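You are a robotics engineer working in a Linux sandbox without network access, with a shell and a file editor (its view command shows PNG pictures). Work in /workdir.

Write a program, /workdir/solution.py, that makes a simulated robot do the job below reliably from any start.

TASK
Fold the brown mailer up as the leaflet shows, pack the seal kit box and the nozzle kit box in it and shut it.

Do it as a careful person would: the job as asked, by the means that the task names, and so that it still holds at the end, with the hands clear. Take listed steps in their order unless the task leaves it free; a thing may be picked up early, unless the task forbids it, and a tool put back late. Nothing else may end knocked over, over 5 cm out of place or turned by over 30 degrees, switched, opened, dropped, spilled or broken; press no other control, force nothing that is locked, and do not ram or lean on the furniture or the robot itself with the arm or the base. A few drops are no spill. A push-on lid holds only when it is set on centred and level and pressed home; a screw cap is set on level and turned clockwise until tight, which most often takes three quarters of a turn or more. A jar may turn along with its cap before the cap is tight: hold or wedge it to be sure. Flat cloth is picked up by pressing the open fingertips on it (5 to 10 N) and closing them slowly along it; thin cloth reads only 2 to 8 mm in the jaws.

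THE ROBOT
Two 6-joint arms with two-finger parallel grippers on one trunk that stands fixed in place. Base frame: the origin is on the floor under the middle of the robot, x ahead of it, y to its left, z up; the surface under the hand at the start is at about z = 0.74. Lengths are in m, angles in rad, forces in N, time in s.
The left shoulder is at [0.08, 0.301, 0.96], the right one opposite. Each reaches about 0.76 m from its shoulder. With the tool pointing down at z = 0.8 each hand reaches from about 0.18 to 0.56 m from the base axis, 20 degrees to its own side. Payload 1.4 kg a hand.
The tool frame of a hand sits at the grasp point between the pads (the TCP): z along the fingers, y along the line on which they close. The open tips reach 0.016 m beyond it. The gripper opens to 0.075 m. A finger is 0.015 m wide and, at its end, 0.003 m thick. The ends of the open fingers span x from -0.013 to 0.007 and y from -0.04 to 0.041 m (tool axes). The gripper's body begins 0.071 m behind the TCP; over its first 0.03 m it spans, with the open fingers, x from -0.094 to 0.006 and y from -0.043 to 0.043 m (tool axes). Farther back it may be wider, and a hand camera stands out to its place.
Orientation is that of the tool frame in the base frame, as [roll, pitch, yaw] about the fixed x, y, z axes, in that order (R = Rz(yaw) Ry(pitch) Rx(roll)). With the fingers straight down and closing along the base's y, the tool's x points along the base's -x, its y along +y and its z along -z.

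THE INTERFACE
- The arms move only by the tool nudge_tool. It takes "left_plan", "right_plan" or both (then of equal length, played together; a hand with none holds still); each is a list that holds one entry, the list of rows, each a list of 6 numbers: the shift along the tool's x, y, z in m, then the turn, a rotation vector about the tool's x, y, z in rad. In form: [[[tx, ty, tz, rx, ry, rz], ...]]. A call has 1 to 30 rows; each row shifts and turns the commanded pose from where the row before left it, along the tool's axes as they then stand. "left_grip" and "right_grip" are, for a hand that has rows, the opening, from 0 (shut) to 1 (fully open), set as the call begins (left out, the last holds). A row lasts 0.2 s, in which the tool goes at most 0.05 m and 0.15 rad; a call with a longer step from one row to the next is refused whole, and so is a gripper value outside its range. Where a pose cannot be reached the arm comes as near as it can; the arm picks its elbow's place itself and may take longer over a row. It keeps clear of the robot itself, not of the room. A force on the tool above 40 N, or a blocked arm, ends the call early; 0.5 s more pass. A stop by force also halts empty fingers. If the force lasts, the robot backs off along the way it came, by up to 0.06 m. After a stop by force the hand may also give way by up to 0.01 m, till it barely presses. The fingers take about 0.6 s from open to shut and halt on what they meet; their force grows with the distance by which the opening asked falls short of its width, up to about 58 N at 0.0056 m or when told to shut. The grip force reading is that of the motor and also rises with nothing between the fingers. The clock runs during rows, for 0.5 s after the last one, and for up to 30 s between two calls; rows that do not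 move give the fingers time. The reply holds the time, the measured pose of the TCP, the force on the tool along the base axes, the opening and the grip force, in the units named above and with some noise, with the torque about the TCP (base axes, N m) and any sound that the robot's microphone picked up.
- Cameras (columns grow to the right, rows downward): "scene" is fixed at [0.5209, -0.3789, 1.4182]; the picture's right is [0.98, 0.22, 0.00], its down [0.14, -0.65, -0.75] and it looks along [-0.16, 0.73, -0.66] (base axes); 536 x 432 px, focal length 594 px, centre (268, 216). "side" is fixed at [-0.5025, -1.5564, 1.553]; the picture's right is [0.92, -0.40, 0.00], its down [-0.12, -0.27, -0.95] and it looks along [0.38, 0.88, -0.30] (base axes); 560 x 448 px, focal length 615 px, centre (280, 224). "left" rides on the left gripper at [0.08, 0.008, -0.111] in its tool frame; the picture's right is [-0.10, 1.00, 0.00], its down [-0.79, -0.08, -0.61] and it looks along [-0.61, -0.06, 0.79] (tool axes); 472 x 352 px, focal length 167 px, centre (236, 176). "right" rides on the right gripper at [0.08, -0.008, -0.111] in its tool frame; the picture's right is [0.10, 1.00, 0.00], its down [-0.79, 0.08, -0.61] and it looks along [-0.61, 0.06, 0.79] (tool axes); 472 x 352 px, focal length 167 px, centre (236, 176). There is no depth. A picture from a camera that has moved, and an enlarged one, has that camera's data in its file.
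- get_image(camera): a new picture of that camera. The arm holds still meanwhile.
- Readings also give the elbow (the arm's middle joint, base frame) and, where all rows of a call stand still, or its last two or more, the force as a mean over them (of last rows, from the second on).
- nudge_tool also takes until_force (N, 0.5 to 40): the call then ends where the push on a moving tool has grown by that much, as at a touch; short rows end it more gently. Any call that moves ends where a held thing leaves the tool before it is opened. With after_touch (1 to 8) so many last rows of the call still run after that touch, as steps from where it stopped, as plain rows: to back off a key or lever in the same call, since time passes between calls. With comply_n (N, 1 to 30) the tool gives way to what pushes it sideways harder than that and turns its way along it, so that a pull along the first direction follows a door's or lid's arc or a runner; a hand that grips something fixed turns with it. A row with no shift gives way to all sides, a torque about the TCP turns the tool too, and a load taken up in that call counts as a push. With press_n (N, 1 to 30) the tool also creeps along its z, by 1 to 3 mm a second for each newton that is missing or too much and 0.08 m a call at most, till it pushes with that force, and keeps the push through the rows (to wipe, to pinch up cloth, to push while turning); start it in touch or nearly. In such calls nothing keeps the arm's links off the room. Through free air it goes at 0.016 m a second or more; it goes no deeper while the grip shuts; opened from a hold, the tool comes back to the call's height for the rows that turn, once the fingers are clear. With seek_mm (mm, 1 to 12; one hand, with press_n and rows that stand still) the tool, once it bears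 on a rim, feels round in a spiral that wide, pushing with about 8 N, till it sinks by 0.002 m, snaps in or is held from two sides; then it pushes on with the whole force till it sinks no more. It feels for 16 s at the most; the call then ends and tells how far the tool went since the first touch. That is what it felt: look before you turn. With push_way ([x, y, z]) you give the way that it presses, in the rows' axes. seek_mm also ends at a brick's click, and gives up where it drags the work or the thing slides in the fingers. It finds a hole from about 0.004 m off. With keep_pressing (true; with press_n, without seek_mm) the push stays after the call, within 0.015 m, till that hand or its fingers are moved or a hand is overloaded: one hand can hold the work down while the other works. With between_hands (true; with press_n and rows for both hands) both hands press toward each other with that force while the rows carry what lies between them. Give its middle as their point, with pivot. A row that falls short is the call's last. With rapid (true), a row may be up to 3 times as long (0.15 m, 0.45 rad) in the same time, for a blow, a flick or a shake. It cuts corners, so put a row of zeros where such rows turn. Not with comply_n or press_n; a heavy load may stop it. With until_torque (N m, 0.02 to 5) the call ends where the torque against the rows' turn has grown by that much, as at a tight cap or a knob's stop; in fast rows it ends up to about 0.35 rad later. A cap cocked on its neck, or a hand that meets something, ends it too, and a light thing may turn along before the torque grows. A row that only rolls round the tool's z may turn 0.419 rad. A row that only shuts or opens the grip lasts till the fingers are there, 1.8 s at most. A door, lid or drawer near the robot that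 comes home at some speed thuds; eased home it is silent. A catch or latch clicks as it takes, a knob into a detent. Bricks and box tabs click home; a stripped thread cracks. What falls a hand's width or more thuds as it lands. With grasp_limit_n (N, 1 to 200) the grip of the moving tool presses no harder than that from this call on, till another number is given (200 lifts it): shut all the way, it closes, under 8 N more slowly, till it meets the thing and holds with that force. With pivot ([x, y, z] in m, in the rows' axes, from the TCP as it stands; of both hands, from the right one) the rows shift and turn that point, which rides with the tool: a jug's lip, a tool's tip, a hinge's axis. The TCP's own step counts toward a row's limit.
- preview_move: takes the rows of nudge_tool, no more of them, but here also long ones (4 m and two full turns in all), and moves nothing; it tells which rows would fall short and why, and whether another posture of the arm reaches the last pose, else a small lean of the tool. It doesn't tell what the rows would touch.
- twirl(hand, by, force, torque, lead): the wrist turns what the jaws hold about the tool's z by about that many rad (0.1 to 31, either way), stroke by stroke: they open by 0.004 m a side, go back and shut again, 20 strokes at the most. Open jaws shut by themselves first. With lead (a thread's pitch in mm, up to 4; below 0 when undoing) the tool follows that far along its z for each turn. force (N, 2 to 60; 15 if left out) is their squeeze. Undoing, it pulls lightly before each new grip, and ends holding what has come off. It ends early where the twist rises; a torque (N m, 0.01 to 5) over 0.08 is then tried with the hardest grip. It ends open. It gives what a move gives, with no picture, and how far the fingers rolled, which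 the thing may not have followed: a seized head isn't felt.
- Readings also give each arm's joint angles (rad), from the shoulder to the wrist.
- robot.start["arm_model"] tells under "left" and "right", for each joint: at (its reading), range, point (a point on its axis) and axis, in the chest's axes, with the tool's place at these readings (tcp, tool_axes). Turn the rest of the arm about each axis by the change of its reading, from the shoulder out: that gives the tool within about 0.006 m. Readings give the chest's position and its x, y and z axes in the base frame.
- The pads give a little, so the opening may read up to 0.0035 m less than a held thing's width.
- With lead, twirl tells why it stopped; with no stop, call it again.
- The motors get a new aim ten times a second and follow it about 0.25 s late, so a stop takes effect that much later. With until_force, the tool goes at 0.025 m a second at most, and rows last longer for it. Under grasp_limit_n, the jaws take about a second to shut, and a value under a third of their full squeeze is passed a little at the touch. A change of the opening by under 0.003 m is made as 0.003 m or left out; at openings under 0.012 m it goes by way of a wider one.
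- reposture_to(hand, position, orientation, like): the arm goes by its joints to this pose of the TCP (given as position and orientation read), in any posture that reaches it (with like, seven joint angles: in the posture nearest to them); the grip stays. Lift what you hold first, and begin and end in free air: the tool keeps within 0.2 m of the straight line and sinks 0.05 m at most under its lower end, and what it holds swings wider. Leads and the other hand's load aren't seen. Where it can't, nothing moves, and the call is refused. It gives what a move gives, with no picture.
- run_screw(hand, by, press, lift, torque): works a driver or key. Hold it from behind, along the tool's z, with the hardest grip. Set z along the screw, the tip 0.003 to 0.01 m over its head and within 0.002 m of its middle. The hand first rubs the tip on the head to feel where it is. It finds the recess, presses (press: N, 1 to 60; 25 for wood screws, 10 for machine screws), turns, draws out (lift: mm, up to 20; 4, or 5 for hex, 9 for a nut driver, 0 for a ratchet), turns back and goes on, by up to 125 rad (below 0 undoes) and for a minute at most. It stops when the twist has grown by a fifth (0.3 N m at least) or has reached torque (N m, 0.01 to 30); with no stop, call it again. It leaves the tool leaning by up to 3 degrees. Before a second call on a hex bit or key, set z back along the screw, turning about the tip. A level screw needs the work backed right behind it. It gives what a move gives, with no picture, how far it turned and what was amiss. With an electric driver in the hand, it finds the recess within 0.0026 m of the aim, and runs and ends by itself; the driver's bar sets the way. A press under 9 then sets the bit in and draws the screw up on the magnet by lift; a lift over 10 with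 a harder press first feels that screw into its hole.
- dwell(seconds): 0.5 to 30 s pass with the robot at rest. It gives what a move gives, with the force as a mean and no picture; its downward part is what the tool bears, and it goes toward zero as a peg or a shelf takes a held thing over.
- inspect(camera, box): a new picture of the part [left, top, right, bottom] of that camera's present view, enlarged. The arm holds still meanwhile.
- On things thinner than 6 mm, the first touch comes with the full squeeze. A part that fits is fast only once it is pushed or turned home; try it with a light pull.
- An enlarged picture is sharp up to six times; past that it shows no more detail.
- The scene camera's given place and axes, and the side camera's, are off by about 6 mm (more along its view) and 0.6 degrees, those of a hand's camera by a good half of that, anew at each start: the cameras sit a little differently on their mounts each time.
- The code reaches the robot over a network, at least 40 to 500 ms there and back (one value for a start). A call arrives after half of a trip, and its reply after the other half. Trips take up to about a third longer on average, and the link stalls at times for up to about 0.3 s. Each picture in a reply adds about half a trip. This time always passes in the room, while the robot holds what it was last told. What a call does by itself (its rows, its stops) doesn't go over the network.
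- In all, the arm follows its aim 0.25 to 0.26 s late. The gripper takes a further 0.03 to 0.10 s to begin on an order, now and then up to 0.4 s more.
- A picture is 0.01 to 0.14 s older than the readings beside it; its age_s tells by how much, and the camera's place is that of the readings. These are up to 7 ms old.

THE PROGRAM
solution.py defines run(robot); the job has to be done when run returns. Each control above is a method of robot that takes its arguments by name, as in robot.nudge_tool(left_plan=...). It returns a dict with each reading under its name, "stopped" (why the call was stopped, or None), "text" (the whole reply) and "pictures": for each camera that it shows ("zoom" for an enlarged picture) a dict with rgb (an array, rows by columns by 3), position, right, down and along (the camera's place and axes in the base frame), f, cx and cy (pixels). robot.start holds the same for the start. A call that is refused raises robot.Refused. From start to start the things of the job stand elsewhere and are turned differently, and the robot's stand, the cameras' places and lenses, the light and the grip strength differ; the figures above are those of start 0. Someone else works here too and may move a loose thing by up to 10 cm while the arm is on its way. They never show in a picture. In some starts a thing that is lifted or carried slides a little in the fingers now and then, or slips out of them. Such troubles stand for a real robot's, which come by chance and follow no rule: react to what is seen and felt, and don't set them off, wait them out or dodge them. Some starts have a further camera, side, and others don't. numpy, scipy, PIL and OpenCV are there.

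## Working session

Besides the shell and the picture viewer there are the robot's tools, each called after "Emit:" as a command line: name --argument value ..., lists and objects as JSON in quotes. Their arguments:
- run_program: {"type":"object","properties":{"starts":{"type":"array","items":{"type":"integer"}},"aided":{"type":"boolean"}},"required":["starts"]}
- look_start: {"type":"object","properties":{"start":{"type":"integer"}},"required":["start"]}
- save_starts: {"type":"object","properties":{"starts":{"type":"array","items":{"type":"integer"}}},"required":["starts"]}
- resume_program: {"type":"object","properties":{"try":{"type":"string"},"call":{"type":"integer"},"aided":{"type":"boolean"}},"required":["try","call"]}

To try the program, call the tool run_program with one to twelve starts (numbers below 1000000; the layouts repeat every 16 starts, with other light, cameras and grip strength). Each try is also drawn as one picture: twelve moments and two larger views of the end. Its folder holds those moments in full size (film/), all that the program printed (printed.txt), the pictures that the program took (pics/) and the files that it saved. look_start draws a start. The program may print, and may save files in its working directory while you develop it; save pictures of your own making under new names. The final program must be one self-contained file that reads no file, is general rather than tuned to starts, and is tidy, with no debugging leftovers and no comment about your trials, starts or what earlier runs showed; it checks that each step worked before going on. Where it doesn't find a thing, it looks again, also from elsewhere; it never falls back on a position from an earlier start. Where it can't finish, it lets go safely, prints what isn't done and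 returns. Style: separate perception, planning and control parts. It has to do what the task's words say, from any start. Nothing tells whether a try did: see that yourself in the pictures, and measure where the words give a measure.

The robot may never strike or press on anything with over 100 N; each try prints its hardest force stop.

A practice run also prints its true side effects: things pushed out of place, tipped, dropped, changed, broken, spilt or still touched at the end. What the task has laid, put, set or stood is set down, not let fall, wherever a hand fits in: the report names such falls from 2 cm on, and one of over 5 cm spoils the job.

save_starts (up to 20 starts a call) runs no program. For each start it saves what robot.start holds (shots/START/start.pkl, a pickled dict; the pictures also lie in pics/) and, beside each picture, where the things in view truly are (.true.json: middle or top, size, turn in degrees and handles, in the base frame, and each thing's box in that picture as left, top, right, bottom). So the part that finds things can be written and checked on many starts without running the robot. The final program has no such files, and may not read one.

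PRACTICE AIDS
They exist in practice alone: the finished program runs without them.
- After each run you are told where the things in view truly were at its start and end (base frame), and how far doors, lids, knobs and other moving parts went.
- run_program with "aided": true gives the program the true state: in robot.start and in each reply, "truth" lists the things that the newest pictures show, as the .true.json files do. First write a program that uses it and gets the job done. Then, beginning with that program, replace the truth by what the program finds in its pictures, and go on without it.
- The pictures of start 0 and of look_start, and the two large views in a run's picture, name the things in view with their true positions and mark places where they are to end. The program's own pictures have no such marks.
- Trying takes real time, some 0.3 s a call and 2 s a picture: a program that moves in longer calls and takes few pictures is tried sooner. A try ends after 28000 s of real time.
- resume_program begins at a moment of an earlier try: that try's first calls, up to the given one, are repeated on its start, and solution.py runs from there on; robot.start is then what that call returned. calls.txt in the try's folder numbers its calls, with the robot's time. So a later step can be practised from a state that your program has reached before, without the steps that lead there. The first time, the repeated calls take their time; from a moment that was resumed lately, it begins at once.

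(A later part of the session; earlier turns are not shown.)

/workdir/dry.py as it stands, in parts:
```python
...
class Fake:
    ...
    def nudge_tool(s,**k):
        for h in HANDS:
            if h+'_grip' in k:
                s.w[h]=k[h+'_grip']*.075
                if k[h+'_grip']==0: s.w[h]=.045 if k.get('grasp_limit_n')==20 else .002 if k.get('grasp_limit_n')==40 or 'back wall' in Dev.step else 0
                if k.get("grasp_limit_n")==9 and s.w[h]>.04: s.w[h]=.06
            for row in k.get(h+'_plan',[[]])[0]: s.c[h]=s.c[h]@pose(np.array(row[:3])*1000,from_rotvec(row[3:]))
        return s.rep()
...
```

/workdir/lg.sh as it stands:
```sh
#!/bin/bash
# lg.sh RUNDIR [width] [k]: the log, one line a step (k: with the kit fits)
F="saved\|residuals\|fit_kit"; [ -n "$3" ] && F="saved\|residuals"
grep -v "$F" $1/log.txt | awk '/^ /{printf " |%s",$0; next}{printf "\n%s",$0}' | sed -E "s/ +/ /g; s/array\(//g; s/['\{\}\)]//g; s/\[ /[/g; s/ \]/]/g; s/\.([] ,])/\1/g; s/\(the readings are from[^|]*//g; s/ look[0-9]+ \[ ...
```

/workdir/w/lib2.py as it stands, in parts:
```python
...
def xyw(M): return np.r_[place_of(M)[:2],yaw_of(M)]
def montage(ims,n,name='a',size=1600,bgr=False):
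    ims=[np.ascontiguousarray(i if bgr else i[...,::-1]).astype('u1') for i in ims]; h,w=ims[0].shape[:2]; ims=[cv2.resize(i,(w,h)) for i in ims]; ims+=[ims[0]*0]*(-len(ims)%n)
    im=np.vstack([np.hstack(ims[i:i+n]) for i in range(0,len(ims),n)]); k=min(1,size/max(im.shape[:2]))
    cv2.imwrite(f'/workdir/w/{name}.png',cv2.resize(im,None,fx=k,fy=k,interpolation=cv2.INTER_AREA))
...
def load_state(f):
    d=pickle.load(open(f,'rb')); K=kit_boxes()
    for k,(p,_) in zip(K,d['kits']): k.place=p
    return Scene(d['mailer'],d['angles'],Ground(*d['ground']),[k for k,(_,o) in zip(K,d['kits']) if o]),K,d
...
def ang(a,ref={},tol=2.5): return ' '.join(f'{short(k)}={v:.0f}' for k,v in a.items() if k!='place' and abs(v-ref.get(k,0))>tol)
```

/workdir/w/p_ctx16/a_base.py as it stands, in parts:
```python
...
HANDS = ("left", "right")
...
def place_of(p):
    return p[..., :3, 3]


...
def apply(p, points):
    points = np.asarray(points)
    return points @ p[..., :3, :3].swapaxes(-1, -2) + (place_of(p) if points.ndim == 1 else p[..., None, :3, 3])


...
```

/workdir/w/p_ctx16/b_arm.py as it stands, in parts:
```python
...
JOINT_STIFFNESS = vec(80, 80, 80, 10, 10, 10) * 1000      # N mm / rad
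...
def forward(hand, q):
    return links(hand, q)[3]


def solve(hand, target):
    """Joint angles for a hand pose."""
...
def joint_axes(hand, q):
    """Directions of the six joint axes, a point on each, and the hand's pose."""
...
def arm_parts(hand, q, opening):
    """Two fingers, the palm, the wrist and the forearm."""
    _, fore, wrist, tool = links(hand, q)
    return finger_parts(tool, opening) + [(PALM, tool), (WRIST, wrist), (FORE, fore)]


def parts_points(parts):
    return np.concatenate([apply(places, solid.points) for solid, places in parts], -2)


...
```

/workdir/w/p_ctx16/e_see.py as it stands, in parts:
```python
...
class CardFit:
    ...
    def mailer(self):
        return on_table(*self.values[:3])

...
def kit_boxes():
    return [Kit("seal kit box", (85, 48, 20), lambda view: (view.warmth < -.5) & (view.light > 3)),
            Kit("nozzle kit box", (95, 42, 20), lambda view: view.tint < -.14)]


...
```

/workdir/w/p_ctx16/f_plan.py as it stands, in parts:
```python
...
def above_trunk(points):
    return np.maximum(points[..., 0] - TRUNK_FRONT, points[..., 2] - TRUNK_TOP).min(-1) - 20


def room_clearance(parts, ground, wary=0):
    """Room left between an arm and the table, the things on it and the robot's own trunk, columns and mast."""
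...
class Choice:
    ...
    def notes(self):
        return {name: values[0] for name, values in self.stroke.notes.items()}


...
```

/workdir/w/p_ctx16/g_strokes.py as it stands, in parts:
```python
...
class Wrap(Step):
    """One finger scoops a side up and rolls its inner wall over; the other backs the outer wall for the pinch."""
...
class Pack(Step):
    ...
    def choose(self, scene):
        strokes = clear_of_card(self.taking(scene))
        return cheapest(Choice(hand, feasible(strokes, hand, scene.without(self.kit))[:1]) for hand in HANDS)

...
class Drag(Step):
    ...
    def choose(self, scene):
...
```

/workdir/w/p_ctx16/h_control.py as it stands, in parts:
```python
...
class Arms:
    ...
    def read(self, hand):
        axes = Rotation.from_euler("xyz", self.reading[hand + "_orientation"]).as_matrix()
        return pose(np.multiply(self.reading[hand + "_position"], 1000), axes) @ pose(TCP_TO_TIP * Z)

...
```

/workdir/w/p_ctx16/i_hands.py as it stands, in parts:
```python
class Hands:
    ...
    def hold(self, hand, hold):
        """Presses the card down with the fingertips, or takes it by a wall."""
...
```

View /workdir/w/a.png

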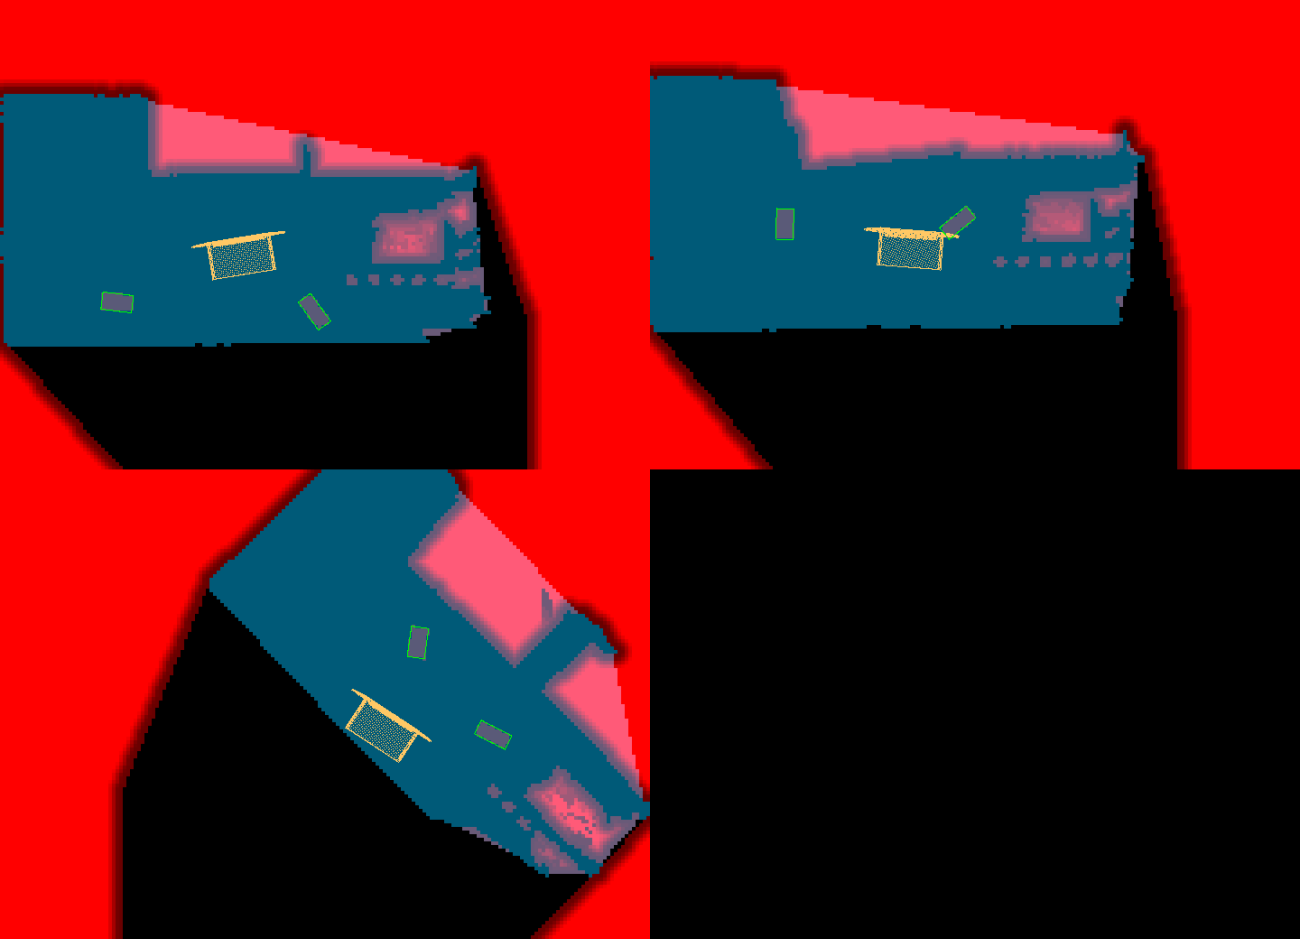

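```bash
cd /workdir; python3 - <<'EOF'
exec(open('/workdir/w/lib2.py').read())
ims=[]
for k,n in((61,4),(54,4),(51,4)):
    ims+=[cv2.imread(f) for f in sorted(glob.glob(f'runs/087_start{k}/s*.png'))[:n]]
montage(ims,4,bgr=True,size=1500)
EOF
for k in 49 51 54 58 62 55; do echo "== $k"; ./lg.sh runs/087_start$k 330 k | grep "STEP drawing" | head -4| sed 's/seal kit box//g; s/drawing the *nearer//'; done
```

```text
== 49
STEP  left 4.1 at=[6 -1.1 0] | fit_kit  [717.4 74.1 23.5] [3.1 90.6] | fit_kit  [716.6 76 23.5] [94.3] | [578] pressed L err[-1.6 -3.6 -2.9] w0.0 dM=[-0.6 -0.3 0.1] lid=4 tuck=0 lt=93 li=86 | ! 579 stopped in row 5 (left hand: the force on the tool passed its limit at 40 N 
STEP  left 4.3 at=[6 -2.3 0] | fit_kit  [717.4 74.1 23.5] [0.5 92.3] | fit_kit  [717 75.1 24] [94.1] | [594] pressed L err[-2.5 -3.3 -3.2] w0.0 dM=[-0.5 -0.3 0.1] lid=4 tuck=0 lt=93 li=86 | [597] dragged L err[-3.3 -24.7 -22.5] w0.0 dM=[-0.5 -0.2 0.2] lid=4 lt=93 li=86 | @60
STEP  left 2.0 at=[5.4 -2.3 0] | fit_kit  [717.8 74.3 23.5] [30.4] | fit_kit  [717.8 74.3 23.5] [] | [635] pressed L err[-2.6 -5.3 -3.6] w0.0 dM=[-0.5 -1.7 -0.1] front=90 lt=93 li=86 | [638] dragged L err[-2.2 -7.1 -3.6] w0.0 dM=[-0.4 -1.5 0] front=90 lt=93 li=86 | @643 ag=0
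== 51
STEP  right 3.3 at=[6 -2.3 0] | fit_kit  [674.5 38.1 -6] [80.8 85.3] | fit_kit  [675.5 38 -6] [79.6 86.7] | [618] pressed R err[0.7 -3.5 -3.8] w0.0 dM=[-0.1 -1 0.3] rt=87 ri=92 | [621] dragged R err[8.2 -19.4 -21.7] w0.0 dM=[0 -0.9 0.2] rt=87 ri=92 | @626 ag=0.94/730 dM=[0 0
STEP  right 3.3 at=[6 -2.3 0] | fit_kit  [684.3 18.6 -10] [22.1 66.5] | fit_kit  [693.1 26.6 0] [60.4] | ! 650 stopped in row 10 (right hand: the arm was blocked (hand on something outside; the commanded pose is now the measured one
STEP  right 3.0 at=[6 2.3 0] | fit_kit  [677.1 9.1 142] [37 39.6 60.3] | fit_kit  [682.9 28 142.5] [53.7]
STEP  right 3.7 at=[6 2.3 0] | fit_kit  [673.5 25.3 -4.5] [22 70.6] | fit_kit  [676.6 32.9 -9] [74]
== 54
STEP  right 2.9 at=[6 2.3 0] | fit_kit  [788.1 -118.1 168.5] [76.4 79.3] | fit_kit  [788 -118.6 168.5] [76.8 80.1]
STEP  right 5.8 at=[6 -2.3 0] | fit_kit  [789.5 -118.9 168.5] [97.2 78.8] | fit_kit  [788.6 -118.2 167.5] [95 84.6] | [640] pressed R err[3.4 -1.1 -5.3] w0.0 dM=[-0.9 -0.7 -0.4] lt=93 li=86 | [643] dragged R err[7.7 -9.4 -23.1] w0.0 dM=[-0.5 -6.9 -3.7] rt=86 ri=93 | @649 ag=
== 58
STEP  left 2.6 at=[-2.7 -2.3 0] | fit_kit  [679.2 27.6 43] [0 0] | fit_kit  [679.2 27.6 43] []
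STEP  left 1.6 at=[-6 2.3 0] | fit_kit  [623.8 34.5 77.5] [49.9 0] | fit_kit  [623.8 34.5 77.5] [] | [593] pressed L err[-1.3 -3.4 -2.6] w0.0 dM=[0.1 -0.3 0] tuck=1 lt=94 li=85 | [595] dragged L err[-1.2 -0.9 -3.8] w0.0 dM=[0 -0.3 0] lt=94 li=85 | @600 ag=0.93/784 dM=[-0.1 -
== 62
STEP  right 1.9 at=[6 2.3 0] | fit_kit  [544.3 -49.6 122.5] [33.8 0 91] | fit_kit  [542.8 -50 122] [95.1] | [595] pressed R err[2.5 -6.5 -6] w0.0 dM=[-0 -0 0] li=86 rt=88 | [597] dragged R err[2.2 -7.1 -5.3] w0.0 dM=[-0 -0 0] lt=94 rt=88 | @602 ag=0.96/737 dM=[0 -0.1 -0.1] l
STEP drawing the nozzle kit box nearer right 0.7 at=[0 -0 0] | fit_kit nozzle kit box [223.4 -331.7 172] [80.2 79.7] | fit_kit nozzle kit box [222.9 -332.2 172] [81.3 81.3] | [660] pressed R err[2.5 -2.8 -2.7] w0.0 dM=[0 -1 0.1] lt=94 rt=88 | [662] dragged R err[2.7 -2.8 -3.6] w0.0 dM=[0.2 -1.1 0.2] lt=94 rt=88 | @667 ag=0.92/77
== 55
STEP  left 0.5 at=[3.4 2.3 0] | fit_kit  [555.1 125.3 61] [14.6 5.4] | fit_kit  [555.1 125.3 61] [] | [614] pressed L err[-4.5 -5.6 -2.7] w0.0 dM=[-0 -0.6 0.1] lt=93 li=86 | [616] dragged L err[-2.7 -11.9 -3.1] w0.0 dM=[0 -0.5 0.1] lt=93 li=86 | @621 ag=0.94/755 dM=[-0.1 -0.
STEP drawing the nozzle kit box nearer right 0.6 at=[0 -0 0] | fit_kit nozzle kit box [240.8 -258.3 155] [80.2 93.4] | fit_kit nozzle kit box [240.6 -258.7 155.5] [79.9 93.4] | [683] pressed R err[-0.4 -2.7 -1.7] w0.0 dM=[0.1 -0.2 0] rt=87 ri=92 | [685] dragged R err[1.2 2.4 -2.3] w0.0 dM=[0 -0.2 0.1] rt=87 ri=92 | @690 ag=0.91/
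```

View /workdir/w/a.png

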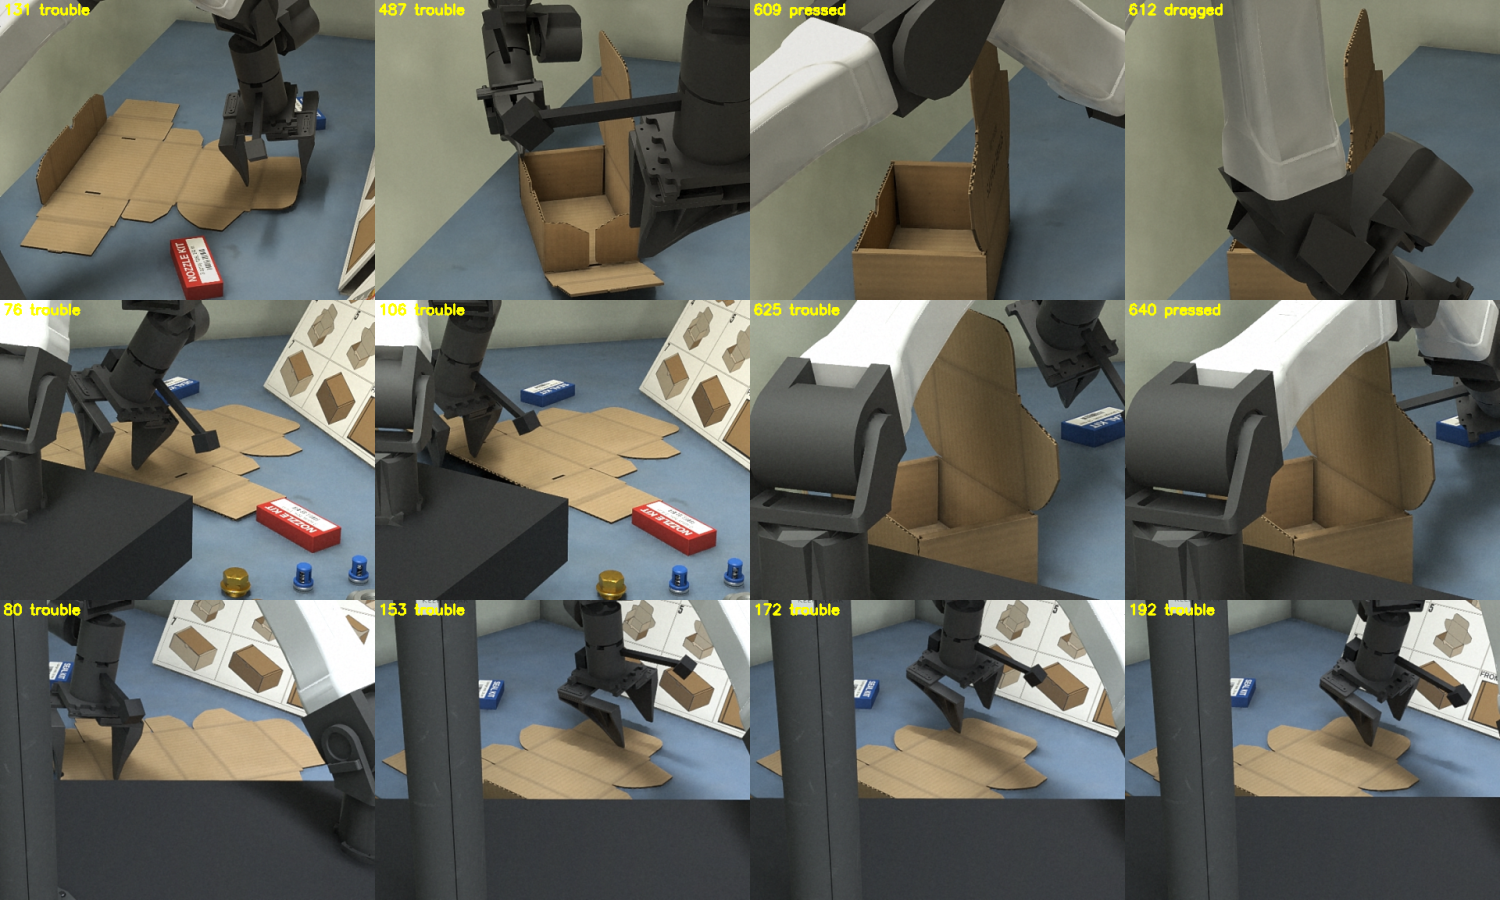

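```bash
cd /workdir; for k in 61 52; do grep -B3 -A3 "the wall is not" runs/087_start$k/log.txt | grep -v fit_kit| cut -c1-260; done; grep -A22 "STEP rolling in the left" runs/087_start50/log.txt | cut -c1-250 | tail -n 16; cat > w/h50.py <<'EOF'
exec(open('/workdir/w/lib2.py').read())
sc,K,d=load_state('runs/087_start50/12.st'); print(xyw(sc.mailer),ang(sc.angles))
st=Wrap('left',angles=sc.angles); c=st.choose(sc); print(c.hand,c.cost,c.notes,c.stroke.cost,c.hold.cost)
q=solve(c.hand,sc.mailer@c.stroke.tools[0]); print(np.round(q,2)[-3:]); P=parts_points(arm_parts(c.hand,q,c.stroke.openings[0])); print(above_trunk(P),room_clearance(arm_parts(c.hand,q,c.stroke.openings[0]),sc.ground))
for k,name in enumerate(('f','f','palm','wrist','fore')):
    p=parts_points([arm_parts(c.hand,q[-2],9.)[k]]); print(name,p.min(0).round(),p.max(0).round())
sc,K,d=load_state('runs/087_start61/14.st'); print(xyw(sc.mailer),ang(sc.angles))
st=Wrap('right',angles=sc.angles); c=st.choose(sc); print(c.hand,c.cost,c.notes,c.hold.cost,{k:v[0] for k,v in c.hold.notes.items()}); print(c.hold.tools[0,0])
EOF
python3 w/h50.py
```

```text
   saved 14 call 479
STEP rolling in the right side wall right 6.2 y=-6.0 flip=1.0 pitch=-30.0 steep=0.0
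TROUBLE the wall is not in the left hand
   [487] trouble L err[ 1.  13.5 26.1] w0.0 dM=[15.9 19.7  7. ] front=91 back=89 lid=3 lw=1 lt=93 li=87 rbe=91
   look41 [493] t=1073 ag=0.88/863 dM=[16.4 20.6  7. ] front=91 ERR [ 0.1  0.6 -0.3] 
   saved 14 call 645
STEP rolling in the right side wall right 6.9 y=0.0 flip=1.0 pitch=-35.0 steep=0.0
TROUBLE the wall is not in the left hand
   [653] trouble L err[ 4.   9.6 27.1] w0.0 dM=[25.7  7.6  0.6] 
   look49 [659] t=1408 ag=0.92/636 dM=[25.2  8.5  0.7]  ERR [-0.3  0.3  0.2] 
--
   ! 708 heard: click
   [708] rolled 11 clicks 1 roll [-0.6 -8.6 -0.3] R err[-5.9 -2.3 -3.8] w11.3 
   [709] unrolled R err[ 0.3  0.8 -1.1] w9.2 
TROUBLE the wall is not in the left hand
   [714] trouble L err[-19.6  24.8  26.7] w0.0 R err[10.5  4.1 -1.5] w9.0 dM=[14.8 18.2 -1.1] rfe=90 ro=90 rt=80 ri=100
   look51 [723] t=1536 ag=0.94/697 dM=[17.  13.4 -2.7] ro=90 rt=90 ri=90 ERR [-0.7  0.9 -0.5] 
   [496] 160 lead [-10.1  -8.8] L err[ 1.3 11.4  8.8] w30.0 R err[ 5.3 -0.7 -0.9] w2.7 
   ! 497 stopped in row 2 (left hand): the held thing left the tool; the commanded pose is now the measured one
   [501] pinched L err[1.  6.4 5.8] w8.8 R err[ 4.2 -0.9 -0.9] w2.5 
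   [506] again L err[-0.7 -3.6 -2.2] w8.8 R err[ 4.1 -0.9 -0.9] w2.5 
   ! 512 left hand out of reach, approached as far as the arm can: row 3 (row 3: the arm would meet the robot's body; short by 0.014 m and 0.052 rad)
   ! 513 left hand out of reach, approached as far as the arm can: row 1 (row 1: the arm would meet the robot's body; short by 0.048 m and 0.157 rad)
   ! 514 left hand out of reach, approached as far as the arm can: row 1 (row 1: the arm would meet the robot's body; short by 0.049 m and 0.157 rad)
   ! 515 left hand out of reach, approached as far as the arm can: row 1 (row 1: the arm would meet the robot's body; short by 0.049 m and 0.157 rad)
TROUBLE an arm could not follow its way
   [516] trouble L err[0. 0. 0.] w8.8 dM=[-0.1  0.2 -0.3] lfe=90 lo=90 lt=79 li=101
   ! 519 left hand out of reach, approached as far as the arm can: row 1 (row 1: the arm would meet the robot's body; short by 0.01 m and 0.035 rad)
   ! 520 left hand out of reach, approached as far as the arm can: row 3 (row 3: the arm would meet the robot's body; short by 0.012 m and 0.0 rad)
   ! 521 left hand out of reach, approached as far as the arm can: row 1 (row 1: the arm would meet the robot's body; short by 0.01 m and 0.017 rad)
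   ! 522 left hand out of reach, approached as far as the arm can: row 1 (row 1: the arm would meet the robot's body; short by 0.011 m and 0.017 rad)
ABORT an arm could not follow its way
took 1113.16
[358.9  195.56 -80.54] front=89 back=87 lid=4 lfe=96 lbe=89 lo=23 rfe=91 rbe=92 ro=23
left 7.5007913838926195 {'y': 12.0, 'flip': -1.0, 'pitch': -35.0, 'steep': 1.0} [6.51] [1.]
[[ 0.12  0.25  2.71 -0.43  1.69  0.26]
 [ 0.13  0.26  2.7  -0.41  1.74  0.25]
 [ 0.23  0.29  2.65 -0.33  1.96  0.22]]
[40.95 46.7  47.16 27.06 16.28  7.33  8.58 11.33 12.59 15.02 14.62 14.09 14.44] [40.95 36.29 42.71 27.06 16.28  7.33  8.58 11.33 12.59 15.02 14.62 14.09 14.44]
f [298. 276. 745.] [391. 311. 874.]
f [303. 247. 745.] [395. 282. 874.]
palm [186. 227. 789.] [391. 328. 963.]
wrist [211. 233. 904.] [ 364.  314. 1018.]
fore [101. 244. 979.] [ 278.  334. 1256.]
[ 445.79   -2.04 -110.66] front=88 back=86 lid=8 lfe=90 lbe=90 lw=3 lo=90 lt=90 li=90 rfe=87 rbe=96 ro=22 ri=3
right 6.181100174397768 {'y': -6.0, 'flip': 1.0, 'pitch': -30.0, 'steep': 0.0} [1.06] {}
[[  0.71   0.     0.71 -45.  ]
 [ -0.03  -1.     0.03 -53.21]
 [  0.71  -0.04  -0.71  40.56]
 [  0.     0.     0.     1.  ]]
```

```bash
cd /workdir; cat > w/fr2.py <<'EOF'
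exec(open('/workdir/w/lib2.py').read())
np.set_printoptions(precision=1,suppress=True,linewidth=200)
for k in (63,51,61,49):
  R=pickle.load(open(f'runs/088_start{k}/rec.pkl','rb'))
  for h in HANDS:
    A=[];B=[];C=[]
    for hand,name,rows,qc,q,raw,F,M in R:
        if hand!=h: continue
        axes,pts,tool=joint_axes(h,q); tcp=apply(tool,-16*Z)
        lead=-(np.cross(axes,tcp-pts)@np.array(F)+axes@np.array(M)*1000)/JOINT_STIFFNESS
        A.append(qc-q);B.append(lead); C.append((np.linalg.norm(place_of(forward(h,qc)-forward(h,q))),np.linalg.norm(place_of(forward(h,qc)-forward(h,q+lead))),np.linalg.norm(F)))
    A,B,C=map(np.array,(A,B,C)); ok=np.abs(A).max(1)<.03
    print(k,h,'slope',np.array([np.polyfit(A[ok,j],B[ok,j],1)[0] for j in range(6)]),'corr',np.array([np.corrcoef(A[ok,j],B[ok,j])[0,1] for j in range(6)]),'std',B[ok].std(0)*1e3,'cart',np.median(C,0),C.max(0))
EOF
python3 w/fr2.py; grep -h "out of reach" runs/*/calls.txt runs/*/printed.txt 2>/dev/null | head -5; head -c 600 runs/087_start50/calls.txt; sed -n '511,516p' runs/087_start50/calls.txt | cut -c1-300
```

```text
63 left slope [  0.3  -0.4   1.6 -14.2   0.6  -0.8] corr [ 0.1 -0.3  0.5 -0.6  0.2 -0.2] std [ 10.1   8.1  18.1 106.2  20.8  13.6] cart [ 2.  27.7  4.8] [ 5.7 72.  10.2]
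63 right slope [ 0.1 -0.1  0.8 -7.9  0.5  0.8] corr [ 0.1 -0.1  0.4 -0.6  0.2  0.2] std [ 5.6  5.7 14.3 84.1 14.2 11.8] cart [ 2.  19.9  3.2] [ 3.9 54.3  8.4]
51 left slope [  0.6  -0.3   1.3 -10.5  -1.3   0.3] corr [ 0.2 -0.3  0.6 -0.7 -0.5  0.1] std [10.2  6.3 15.  79.6 12.3 16.8] cart [ 1.5 13.5  3. ] [ 4.  65.7  9.4]
51 right slope [-0.  -0.2  0.7  1.6 -1.  -0.3] corr [-0.  -0.3  0.4  0.2 -0.3 -0.2] std [ 6.1  4.1  9.7 51.1 17.6  9. ] cart [ 1.6 16.2  3.1] [ 3.9 46.4  6.6]
61 left slope [ 0.   0.1  0.6 -3.4  0.5  0.5] corr [ 0.   0.1  0.4 -0.3  0.2  0.1] std [ 6.7  4.7 11.5 68.4 13.5 11.7] cart [ 1.8 16.1  3.1] [ 5.9 33.9  6.7]
61 right slope [ 1.3 -0.4  1.7 -8.  -0.9 -0.1] corr [ 0.3 -0.7  0.9 -0.7 -0.2 -0. ] std [ 9.3  4.5 12.5 66.  14.8 13.2] cart [ 1.5 17.6  3.8] [ 2.8 34.5  8.8]
49 left slope [ 0.5 -0.1  0.6 -3.3 -0.2  0.5] corr [ 0.2 -0.2  0.3 -0.3 -0.1  0.2] std [ 9.4  5.5 13.5 67.  18.  15.3] cart [ 1.6 17.1  2.7] [ 4.1 53.9  9.6]
49 right slope [ 0.3 -0.3  1.1 -1.3 -1.3  0.5] corr [ 0.2 -0.5  0.6 -0.2 -0.3  0.2] std [ 5.6  4.2 11.8 62.1 16.8 11.6] cart [ 1.6 12.9  2.7] [ 3.8 44.1  7.7]
1 0.1 s get_image
2 0.2 s get_image
3 0.3 s get_image
4 4.3 s nudge_tool
5 9.8 s nudge_tool
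6 9.8 s inspect
7 14.5 s nudge_tool
8 14.6 s inspect
9 18.8 s nudge_tool
10 18.9 s inspect
11 19.1 s get_image
12 25.9 s nudge_tool
13 26.6 s nudge_tool
14 26.7 s get_image
15 31.1 s nudge_tool
16 31.2 s get_image
17 34.6 s nudge_tool
18 34.7 s inspect
19 34.9 s get_image
20 38.6 s nudge_tool
21 38.7 s inspect
22 45.6 s nudge_tool
23 47.0 s nudge_tool
24 53.2 s nudge_tool
25 53.2 s inspect
26 56.2 s nudge_tool
27 56.2 s inspect
28 59.5 s nudge_tool
29 59.5 s get_image
30 59.8 s get_image
31 63.5 s nudge511 1052.9 s nudge_tool
512 1054.3 s nudge_tool
513 1055.1 s nudge_tool
514 1055.9 s nudge_tool
515 1056.7 s nudge_tool
516 1056.8 s inspect
```

```bash
cd /workdir; cat > solution.py <<'EOF'
import numpy as np
def run(robot):
    f=open('log.txt','w')
    def go(lab,**kw):
        r=robot.nudge_tool(**kw)
        print(lab,r['time'],np.round(r['left_position'],4),np.round(r['left_orientation'],3),np.round(r['right_position'],4),r['stopped'],[l for l in r['text'].split('\n') if not l.startswith(('time','left_','right_','chest'))],file=f,flush=True)
        return r
    z=[0]*6
    go('zero',left_plan=[[z]])
    go('into body and back',left_plan=[[[.03,0,0,0,0,0]]*6+[[-.03,0,0,0,0,0]]*6],right_plan=[[[0,0,-.004,0,0,0]]*12])
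    go('zero',left_plan=[[z]])
    go('back',left_plan=[[[-.03,0,0,0,0,0]]*3])
    go('roll limit and back',left_plan=[[[0,0,0,0,0,.14]]*20+[[0,0,0,0,0,-.14]]*10],right_plan=[[[0,0,.002,0,0,0]]*30])
    go('zero',left_plan=[[z]])
    go('back',left_plan=[[[0,0,0,0,0,-.14]]*10])
    go('far and back',left_plan=[[[0,0,-.04,0,0,0]]*12+[[0,0,.04,0,0,0]]*6])
    go('zero',left_plan=[[z]])
EOF
```

```text
(no output)
```

Emit:
run_program --starts '[0]' --aided true

```text
start 0: the program ran to its end; ended at 12 s after 9 calls; force stops 0; side effects: none; picture: runs/089_start0/film.png
truly, at the start (base frame, m): brown mailer middle [0.406, 0.284, 0.741], turned -25.0 degrees; seal kit box middle [0.231, 0.576, 0.75], turned 82.0 degrees; brown mailer inside top [0.408, 0.288, 0.743], turned -25.0 degrees; nozzle kit box middle [0.239, 0.028, 0.75], turned 35.0 degrees; port cap middle [0.322, -0.073, 0.751], turned -90.0 degrees; inlet valve middle [0.39, -0.083, 0.753], turned -90.0 degrees; port cap middle [0.322, -0.135, 0.751], turned -90.0 degrees; brown mailer left outer wall middle [0.297, 0.334, 0.741], turned to -0.0 degrees (shut 90.0, open 0.0); brown mailer left wall top middle [0.266, 0.349, 0.741], turned to -0.0 degrees (shut 90.0, open 0.0); brown mailer left front ear middle [0.274, 0.255, 0.741], turned to -0.0 degrees (shut 90.0, open 0.0); brown mailer front wall middle [0.372, 0.209, 0.741], turned to 0.0 degrees (shut 90.0, open 0.0); brown mailer left inner wall middle [0.235, 0.363, 0.741], turned to -0.0 degrees (shut 90.0, open 0.0); brown mailer left back ear middle [0.343, 0.403, 0.741], turned to 0.0 degrees (shut 90.0, open 0.0); inlet valve middle [0.45, -0.083, 0.753], turned -65.0 degrees; brown mailer right front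 ear middle [0.47, 0.165, 0.741], turned to -0.0 degrees (shut 90.0, open 0.0); port cap middle [0.322, -0.197, 0.751], turned -90.0 degrees
truly, at the end (base frame, m): brown mailer middle [0.406, 0.284, 0.741], turned -25.0 degrees; seal kit box middle [0.231, 0.576, 0.75], turned 82.0 degrees; brown mailer inside top [0.408, 0.288, 0.743], turned -25.0 degrees; nozzle kit box middle [0.239, 0.028, 0.75], turned 35.0 degrees; port cap middle [0.322, -0.073, 0.751], turned -90.0 degrees; inlet valve middle [0.39, -0.083, 0.753], turned -90.0 degrees; port cap middle [0.322, -0.135, 0.751], turned -90.0 degrees; brown mailer front wall middle [0.372, 0.209, 0.741], turned to 0.0 degrees (shut 90.0, open 0.0); brown mailer left front ear middle [0.274, 0.255, 0.741], turned to -0.0 degrees (shut 90.0, open 0.0); inlet valve middle [0.45, -0.083, 0.753], turned -65.0 degrees; brown mailer left outer wall middle [0.297, 0.334, 0.741], turned to -0.0 degrees (shut 90.0, open 0.0); brown mailer left wall top middle [0.266, 0.349, 0.741], turned to -0.0 degrees (shut 90.0, open 0.0); brown mailer right front ear middle [0.47, 0.165, 0.741], turned to -0.0 degrees (shut 90.0, open 0.0); brown mailer left back ear middle [0.343, 0.403, 0.741], turned to 0.0 degrees (shut 90.0, open 0.0); brown mailer left inner wall middle [0.235, 0.363, 0.741], turned to -0.0 degrees (shut 90.0, open 0.0); port cap middle [0.322, -0.197, 0.751], turned -90.0 degrees
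truly, parts that move: brown mailer left outer wall turns from 90 (shut) to 0 (open) degrees: -0 at the start, -0 to -0 on the way, -0 at the end; brown mailer left wall top turns from 90 (shut) to 0 (open) degrees: -0 at the start, -0 to -0 on the way, -0 at the end; brown mailer left front ear turns from 90 (shut) to 0 (open) degrees: -0 at the start, -0 to -0 on the way, -0 at the end; brown mailer front wall turns from 90 (shut) to 0 (open) degrees: 0 at the start, 0 to 0 on the way, 0 at the end; brown mailer left inner wall turns from 90 (shut) to 0 (open) degrees: -0 at the start, -0 to -0 on the way, -0 at the end; brown mailer left back ear turns from 90 (shut) to 0 (open) degrees: 0 at the start, 0 to 0 on the way, 0 at the end; brown mailer right front ear turns from 90 (shut) to 0 (open) degrees: -0 at the start, -0 to -0 on the way, -0 at the end; brown mailer back wall turns from 90 (shut) to 0 (open) degrees: -0 at the start, -0 to -0 on the way, -0 at the end
```

```bash
cd /workdir; cat $(ls -d runs/089*)/log.txt
```

```text
zero 0.8 [0.2873 0.3096 1.0308] [-3.136e+00  2.000e-03  3.135e+00] [0.2702 0.0438 0.9717] None ["left joints allow a turn about the tool's z of: [1.92, -1.92]"]
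into body and back 1.9 [0.2288 0.3109 1.0288] [-3.136  0.004  3.136] [0.27   0.0429 0.9837] None ['left hand out of reach, approached as far as the arm can: row 3 (row 3: joint 4 at its end (1 is at the shoulder); short by 0.03 m and 0.0 rad)', "left joints allow a turn about the tool's z of: [0.524, -0.698]", "right joints allow a turn about the tool's z of: [1.047, 0.0]"]
zero 2.6 [0.2288 0.3108 1.0288] [-3.136  0.004  3.136] [0.2701 0.0431 0.9841] None ["left joints allow a turn about the tool's z of: [0.524, -0.698]"]
back 3.8 [0.3177 0.3105 1.0287] [-3.136  0.007  3.135] [0.2701 0.0431 0.9841] None ["left joints allow a turn about the tool's z of: [2.094, -2.094]"]
roll limit and back 7.5 [0.3185 0.3082 1.029 ] [3.135e+00 2.000e-03 9.700e-01] [0.2704 0.0431 0.9493] None ['left hand out of reach, approached as far as the arm can: row 16 (row 16: joint 4, 6 at its end (1 is at the shoulder); short by 0.002 m and 0.07 rad)', "left joints allow a turn about the tool's z of: [0.0, -4.363]", "right joints allow a turn about the tool's z of: [1.047, -3.142]"]
zero 8.3 [0.3185 0.3081 1.0289] [3.135e+00 2.000e-03 9.700e-01] [0.27   0.0432 0.9491] None ["left joints allow a turn about the tool's z of: [0.0, -4.363]"]
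back 10.8 [0.3172 0.3079 1.0288] [3.138 0.007 2.363] [0.27   0.0432 0.9491] None ["left joints allow a turn about the tool's z of: [1.396, -2.967]"]
far and back 11.6 [0.3175 0.3077 1.0348] [3.136 0.01  2.363] [0.27   0.0432 0.9491] None ['left hand out of reach, approached as far as the arm can: row 1 (row 1: joint 4 at its end (1 is at the shoulder); short by 0.035 m and 0.0 rad)', "left joints allow a turn about the tool's z of: [1.396, -2.967]"]
zero 12.3 [0.3176 0.308  1.0348] [3.135 0.011 2.363] [0.27   0.0432 0.9491] None ["left joints allow a turn about the tool's z of: [1.396, -2.967]"]
```

```bash
cd /workdir; cat runs/0[4-8]*/log.txt 2>/dev/null | grep "^   ! " | grep -v "heard: click$" | sed -E 's/^   ! [0-9]+ //; s/[0-9.]+/N/g; s/left|right/H/g' | sort | uniq -c | sort -rn | head -30 | cut -c1-230
```

```text
    508 head pan, tilt: [-N, N]
     77 stopped in row N (H hand): the held thing H the tool; the commanded pose is now the measured one
     14 H hand out of reach, approached as far as the arm can: row N (row N: the arm would meet the robot's body; short by N m and N rad)
     13 H hand out of reach, approached as far as the arm can: row N (row N: the arm would meet the other arm; short by N m and N rad)
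     11 stopped in row N (H hand): the force on the tool passed its limit at N N (the readings are from after the stop); the commanded pose is now the measured one
      9 stopped in row N (H hand): the arm was blocked (hand on something outside); the commanded pose is now the measured one
      3 head pan, tilt: [-N, N] | stopped in row N (H hand): the held thing H the tool; the commanded pose is now the measured one
      2 stopped in row N (H hand): the arm was blocked; the commanded pose is now the measured one
      2 heard: thud
      2 heard: click | stopped in row N (H hand): the held thing H the tool; the commanded pose is now the measured one
      2 heard: click | stopped in row N (H hand): the force on the tool passed its limit at N N (the readings are from after the stop); the commanded pose is now the measured one
      1 the H forearm leant on something, up to N N | head pan, tilt: [-N, N]
      1 the H forearm leant on something, up to N N
      1 H hand out of reach, approached as far as the arm can: row N (row N: the arm can't take that pose from this posture; short by N m and N rad)
```

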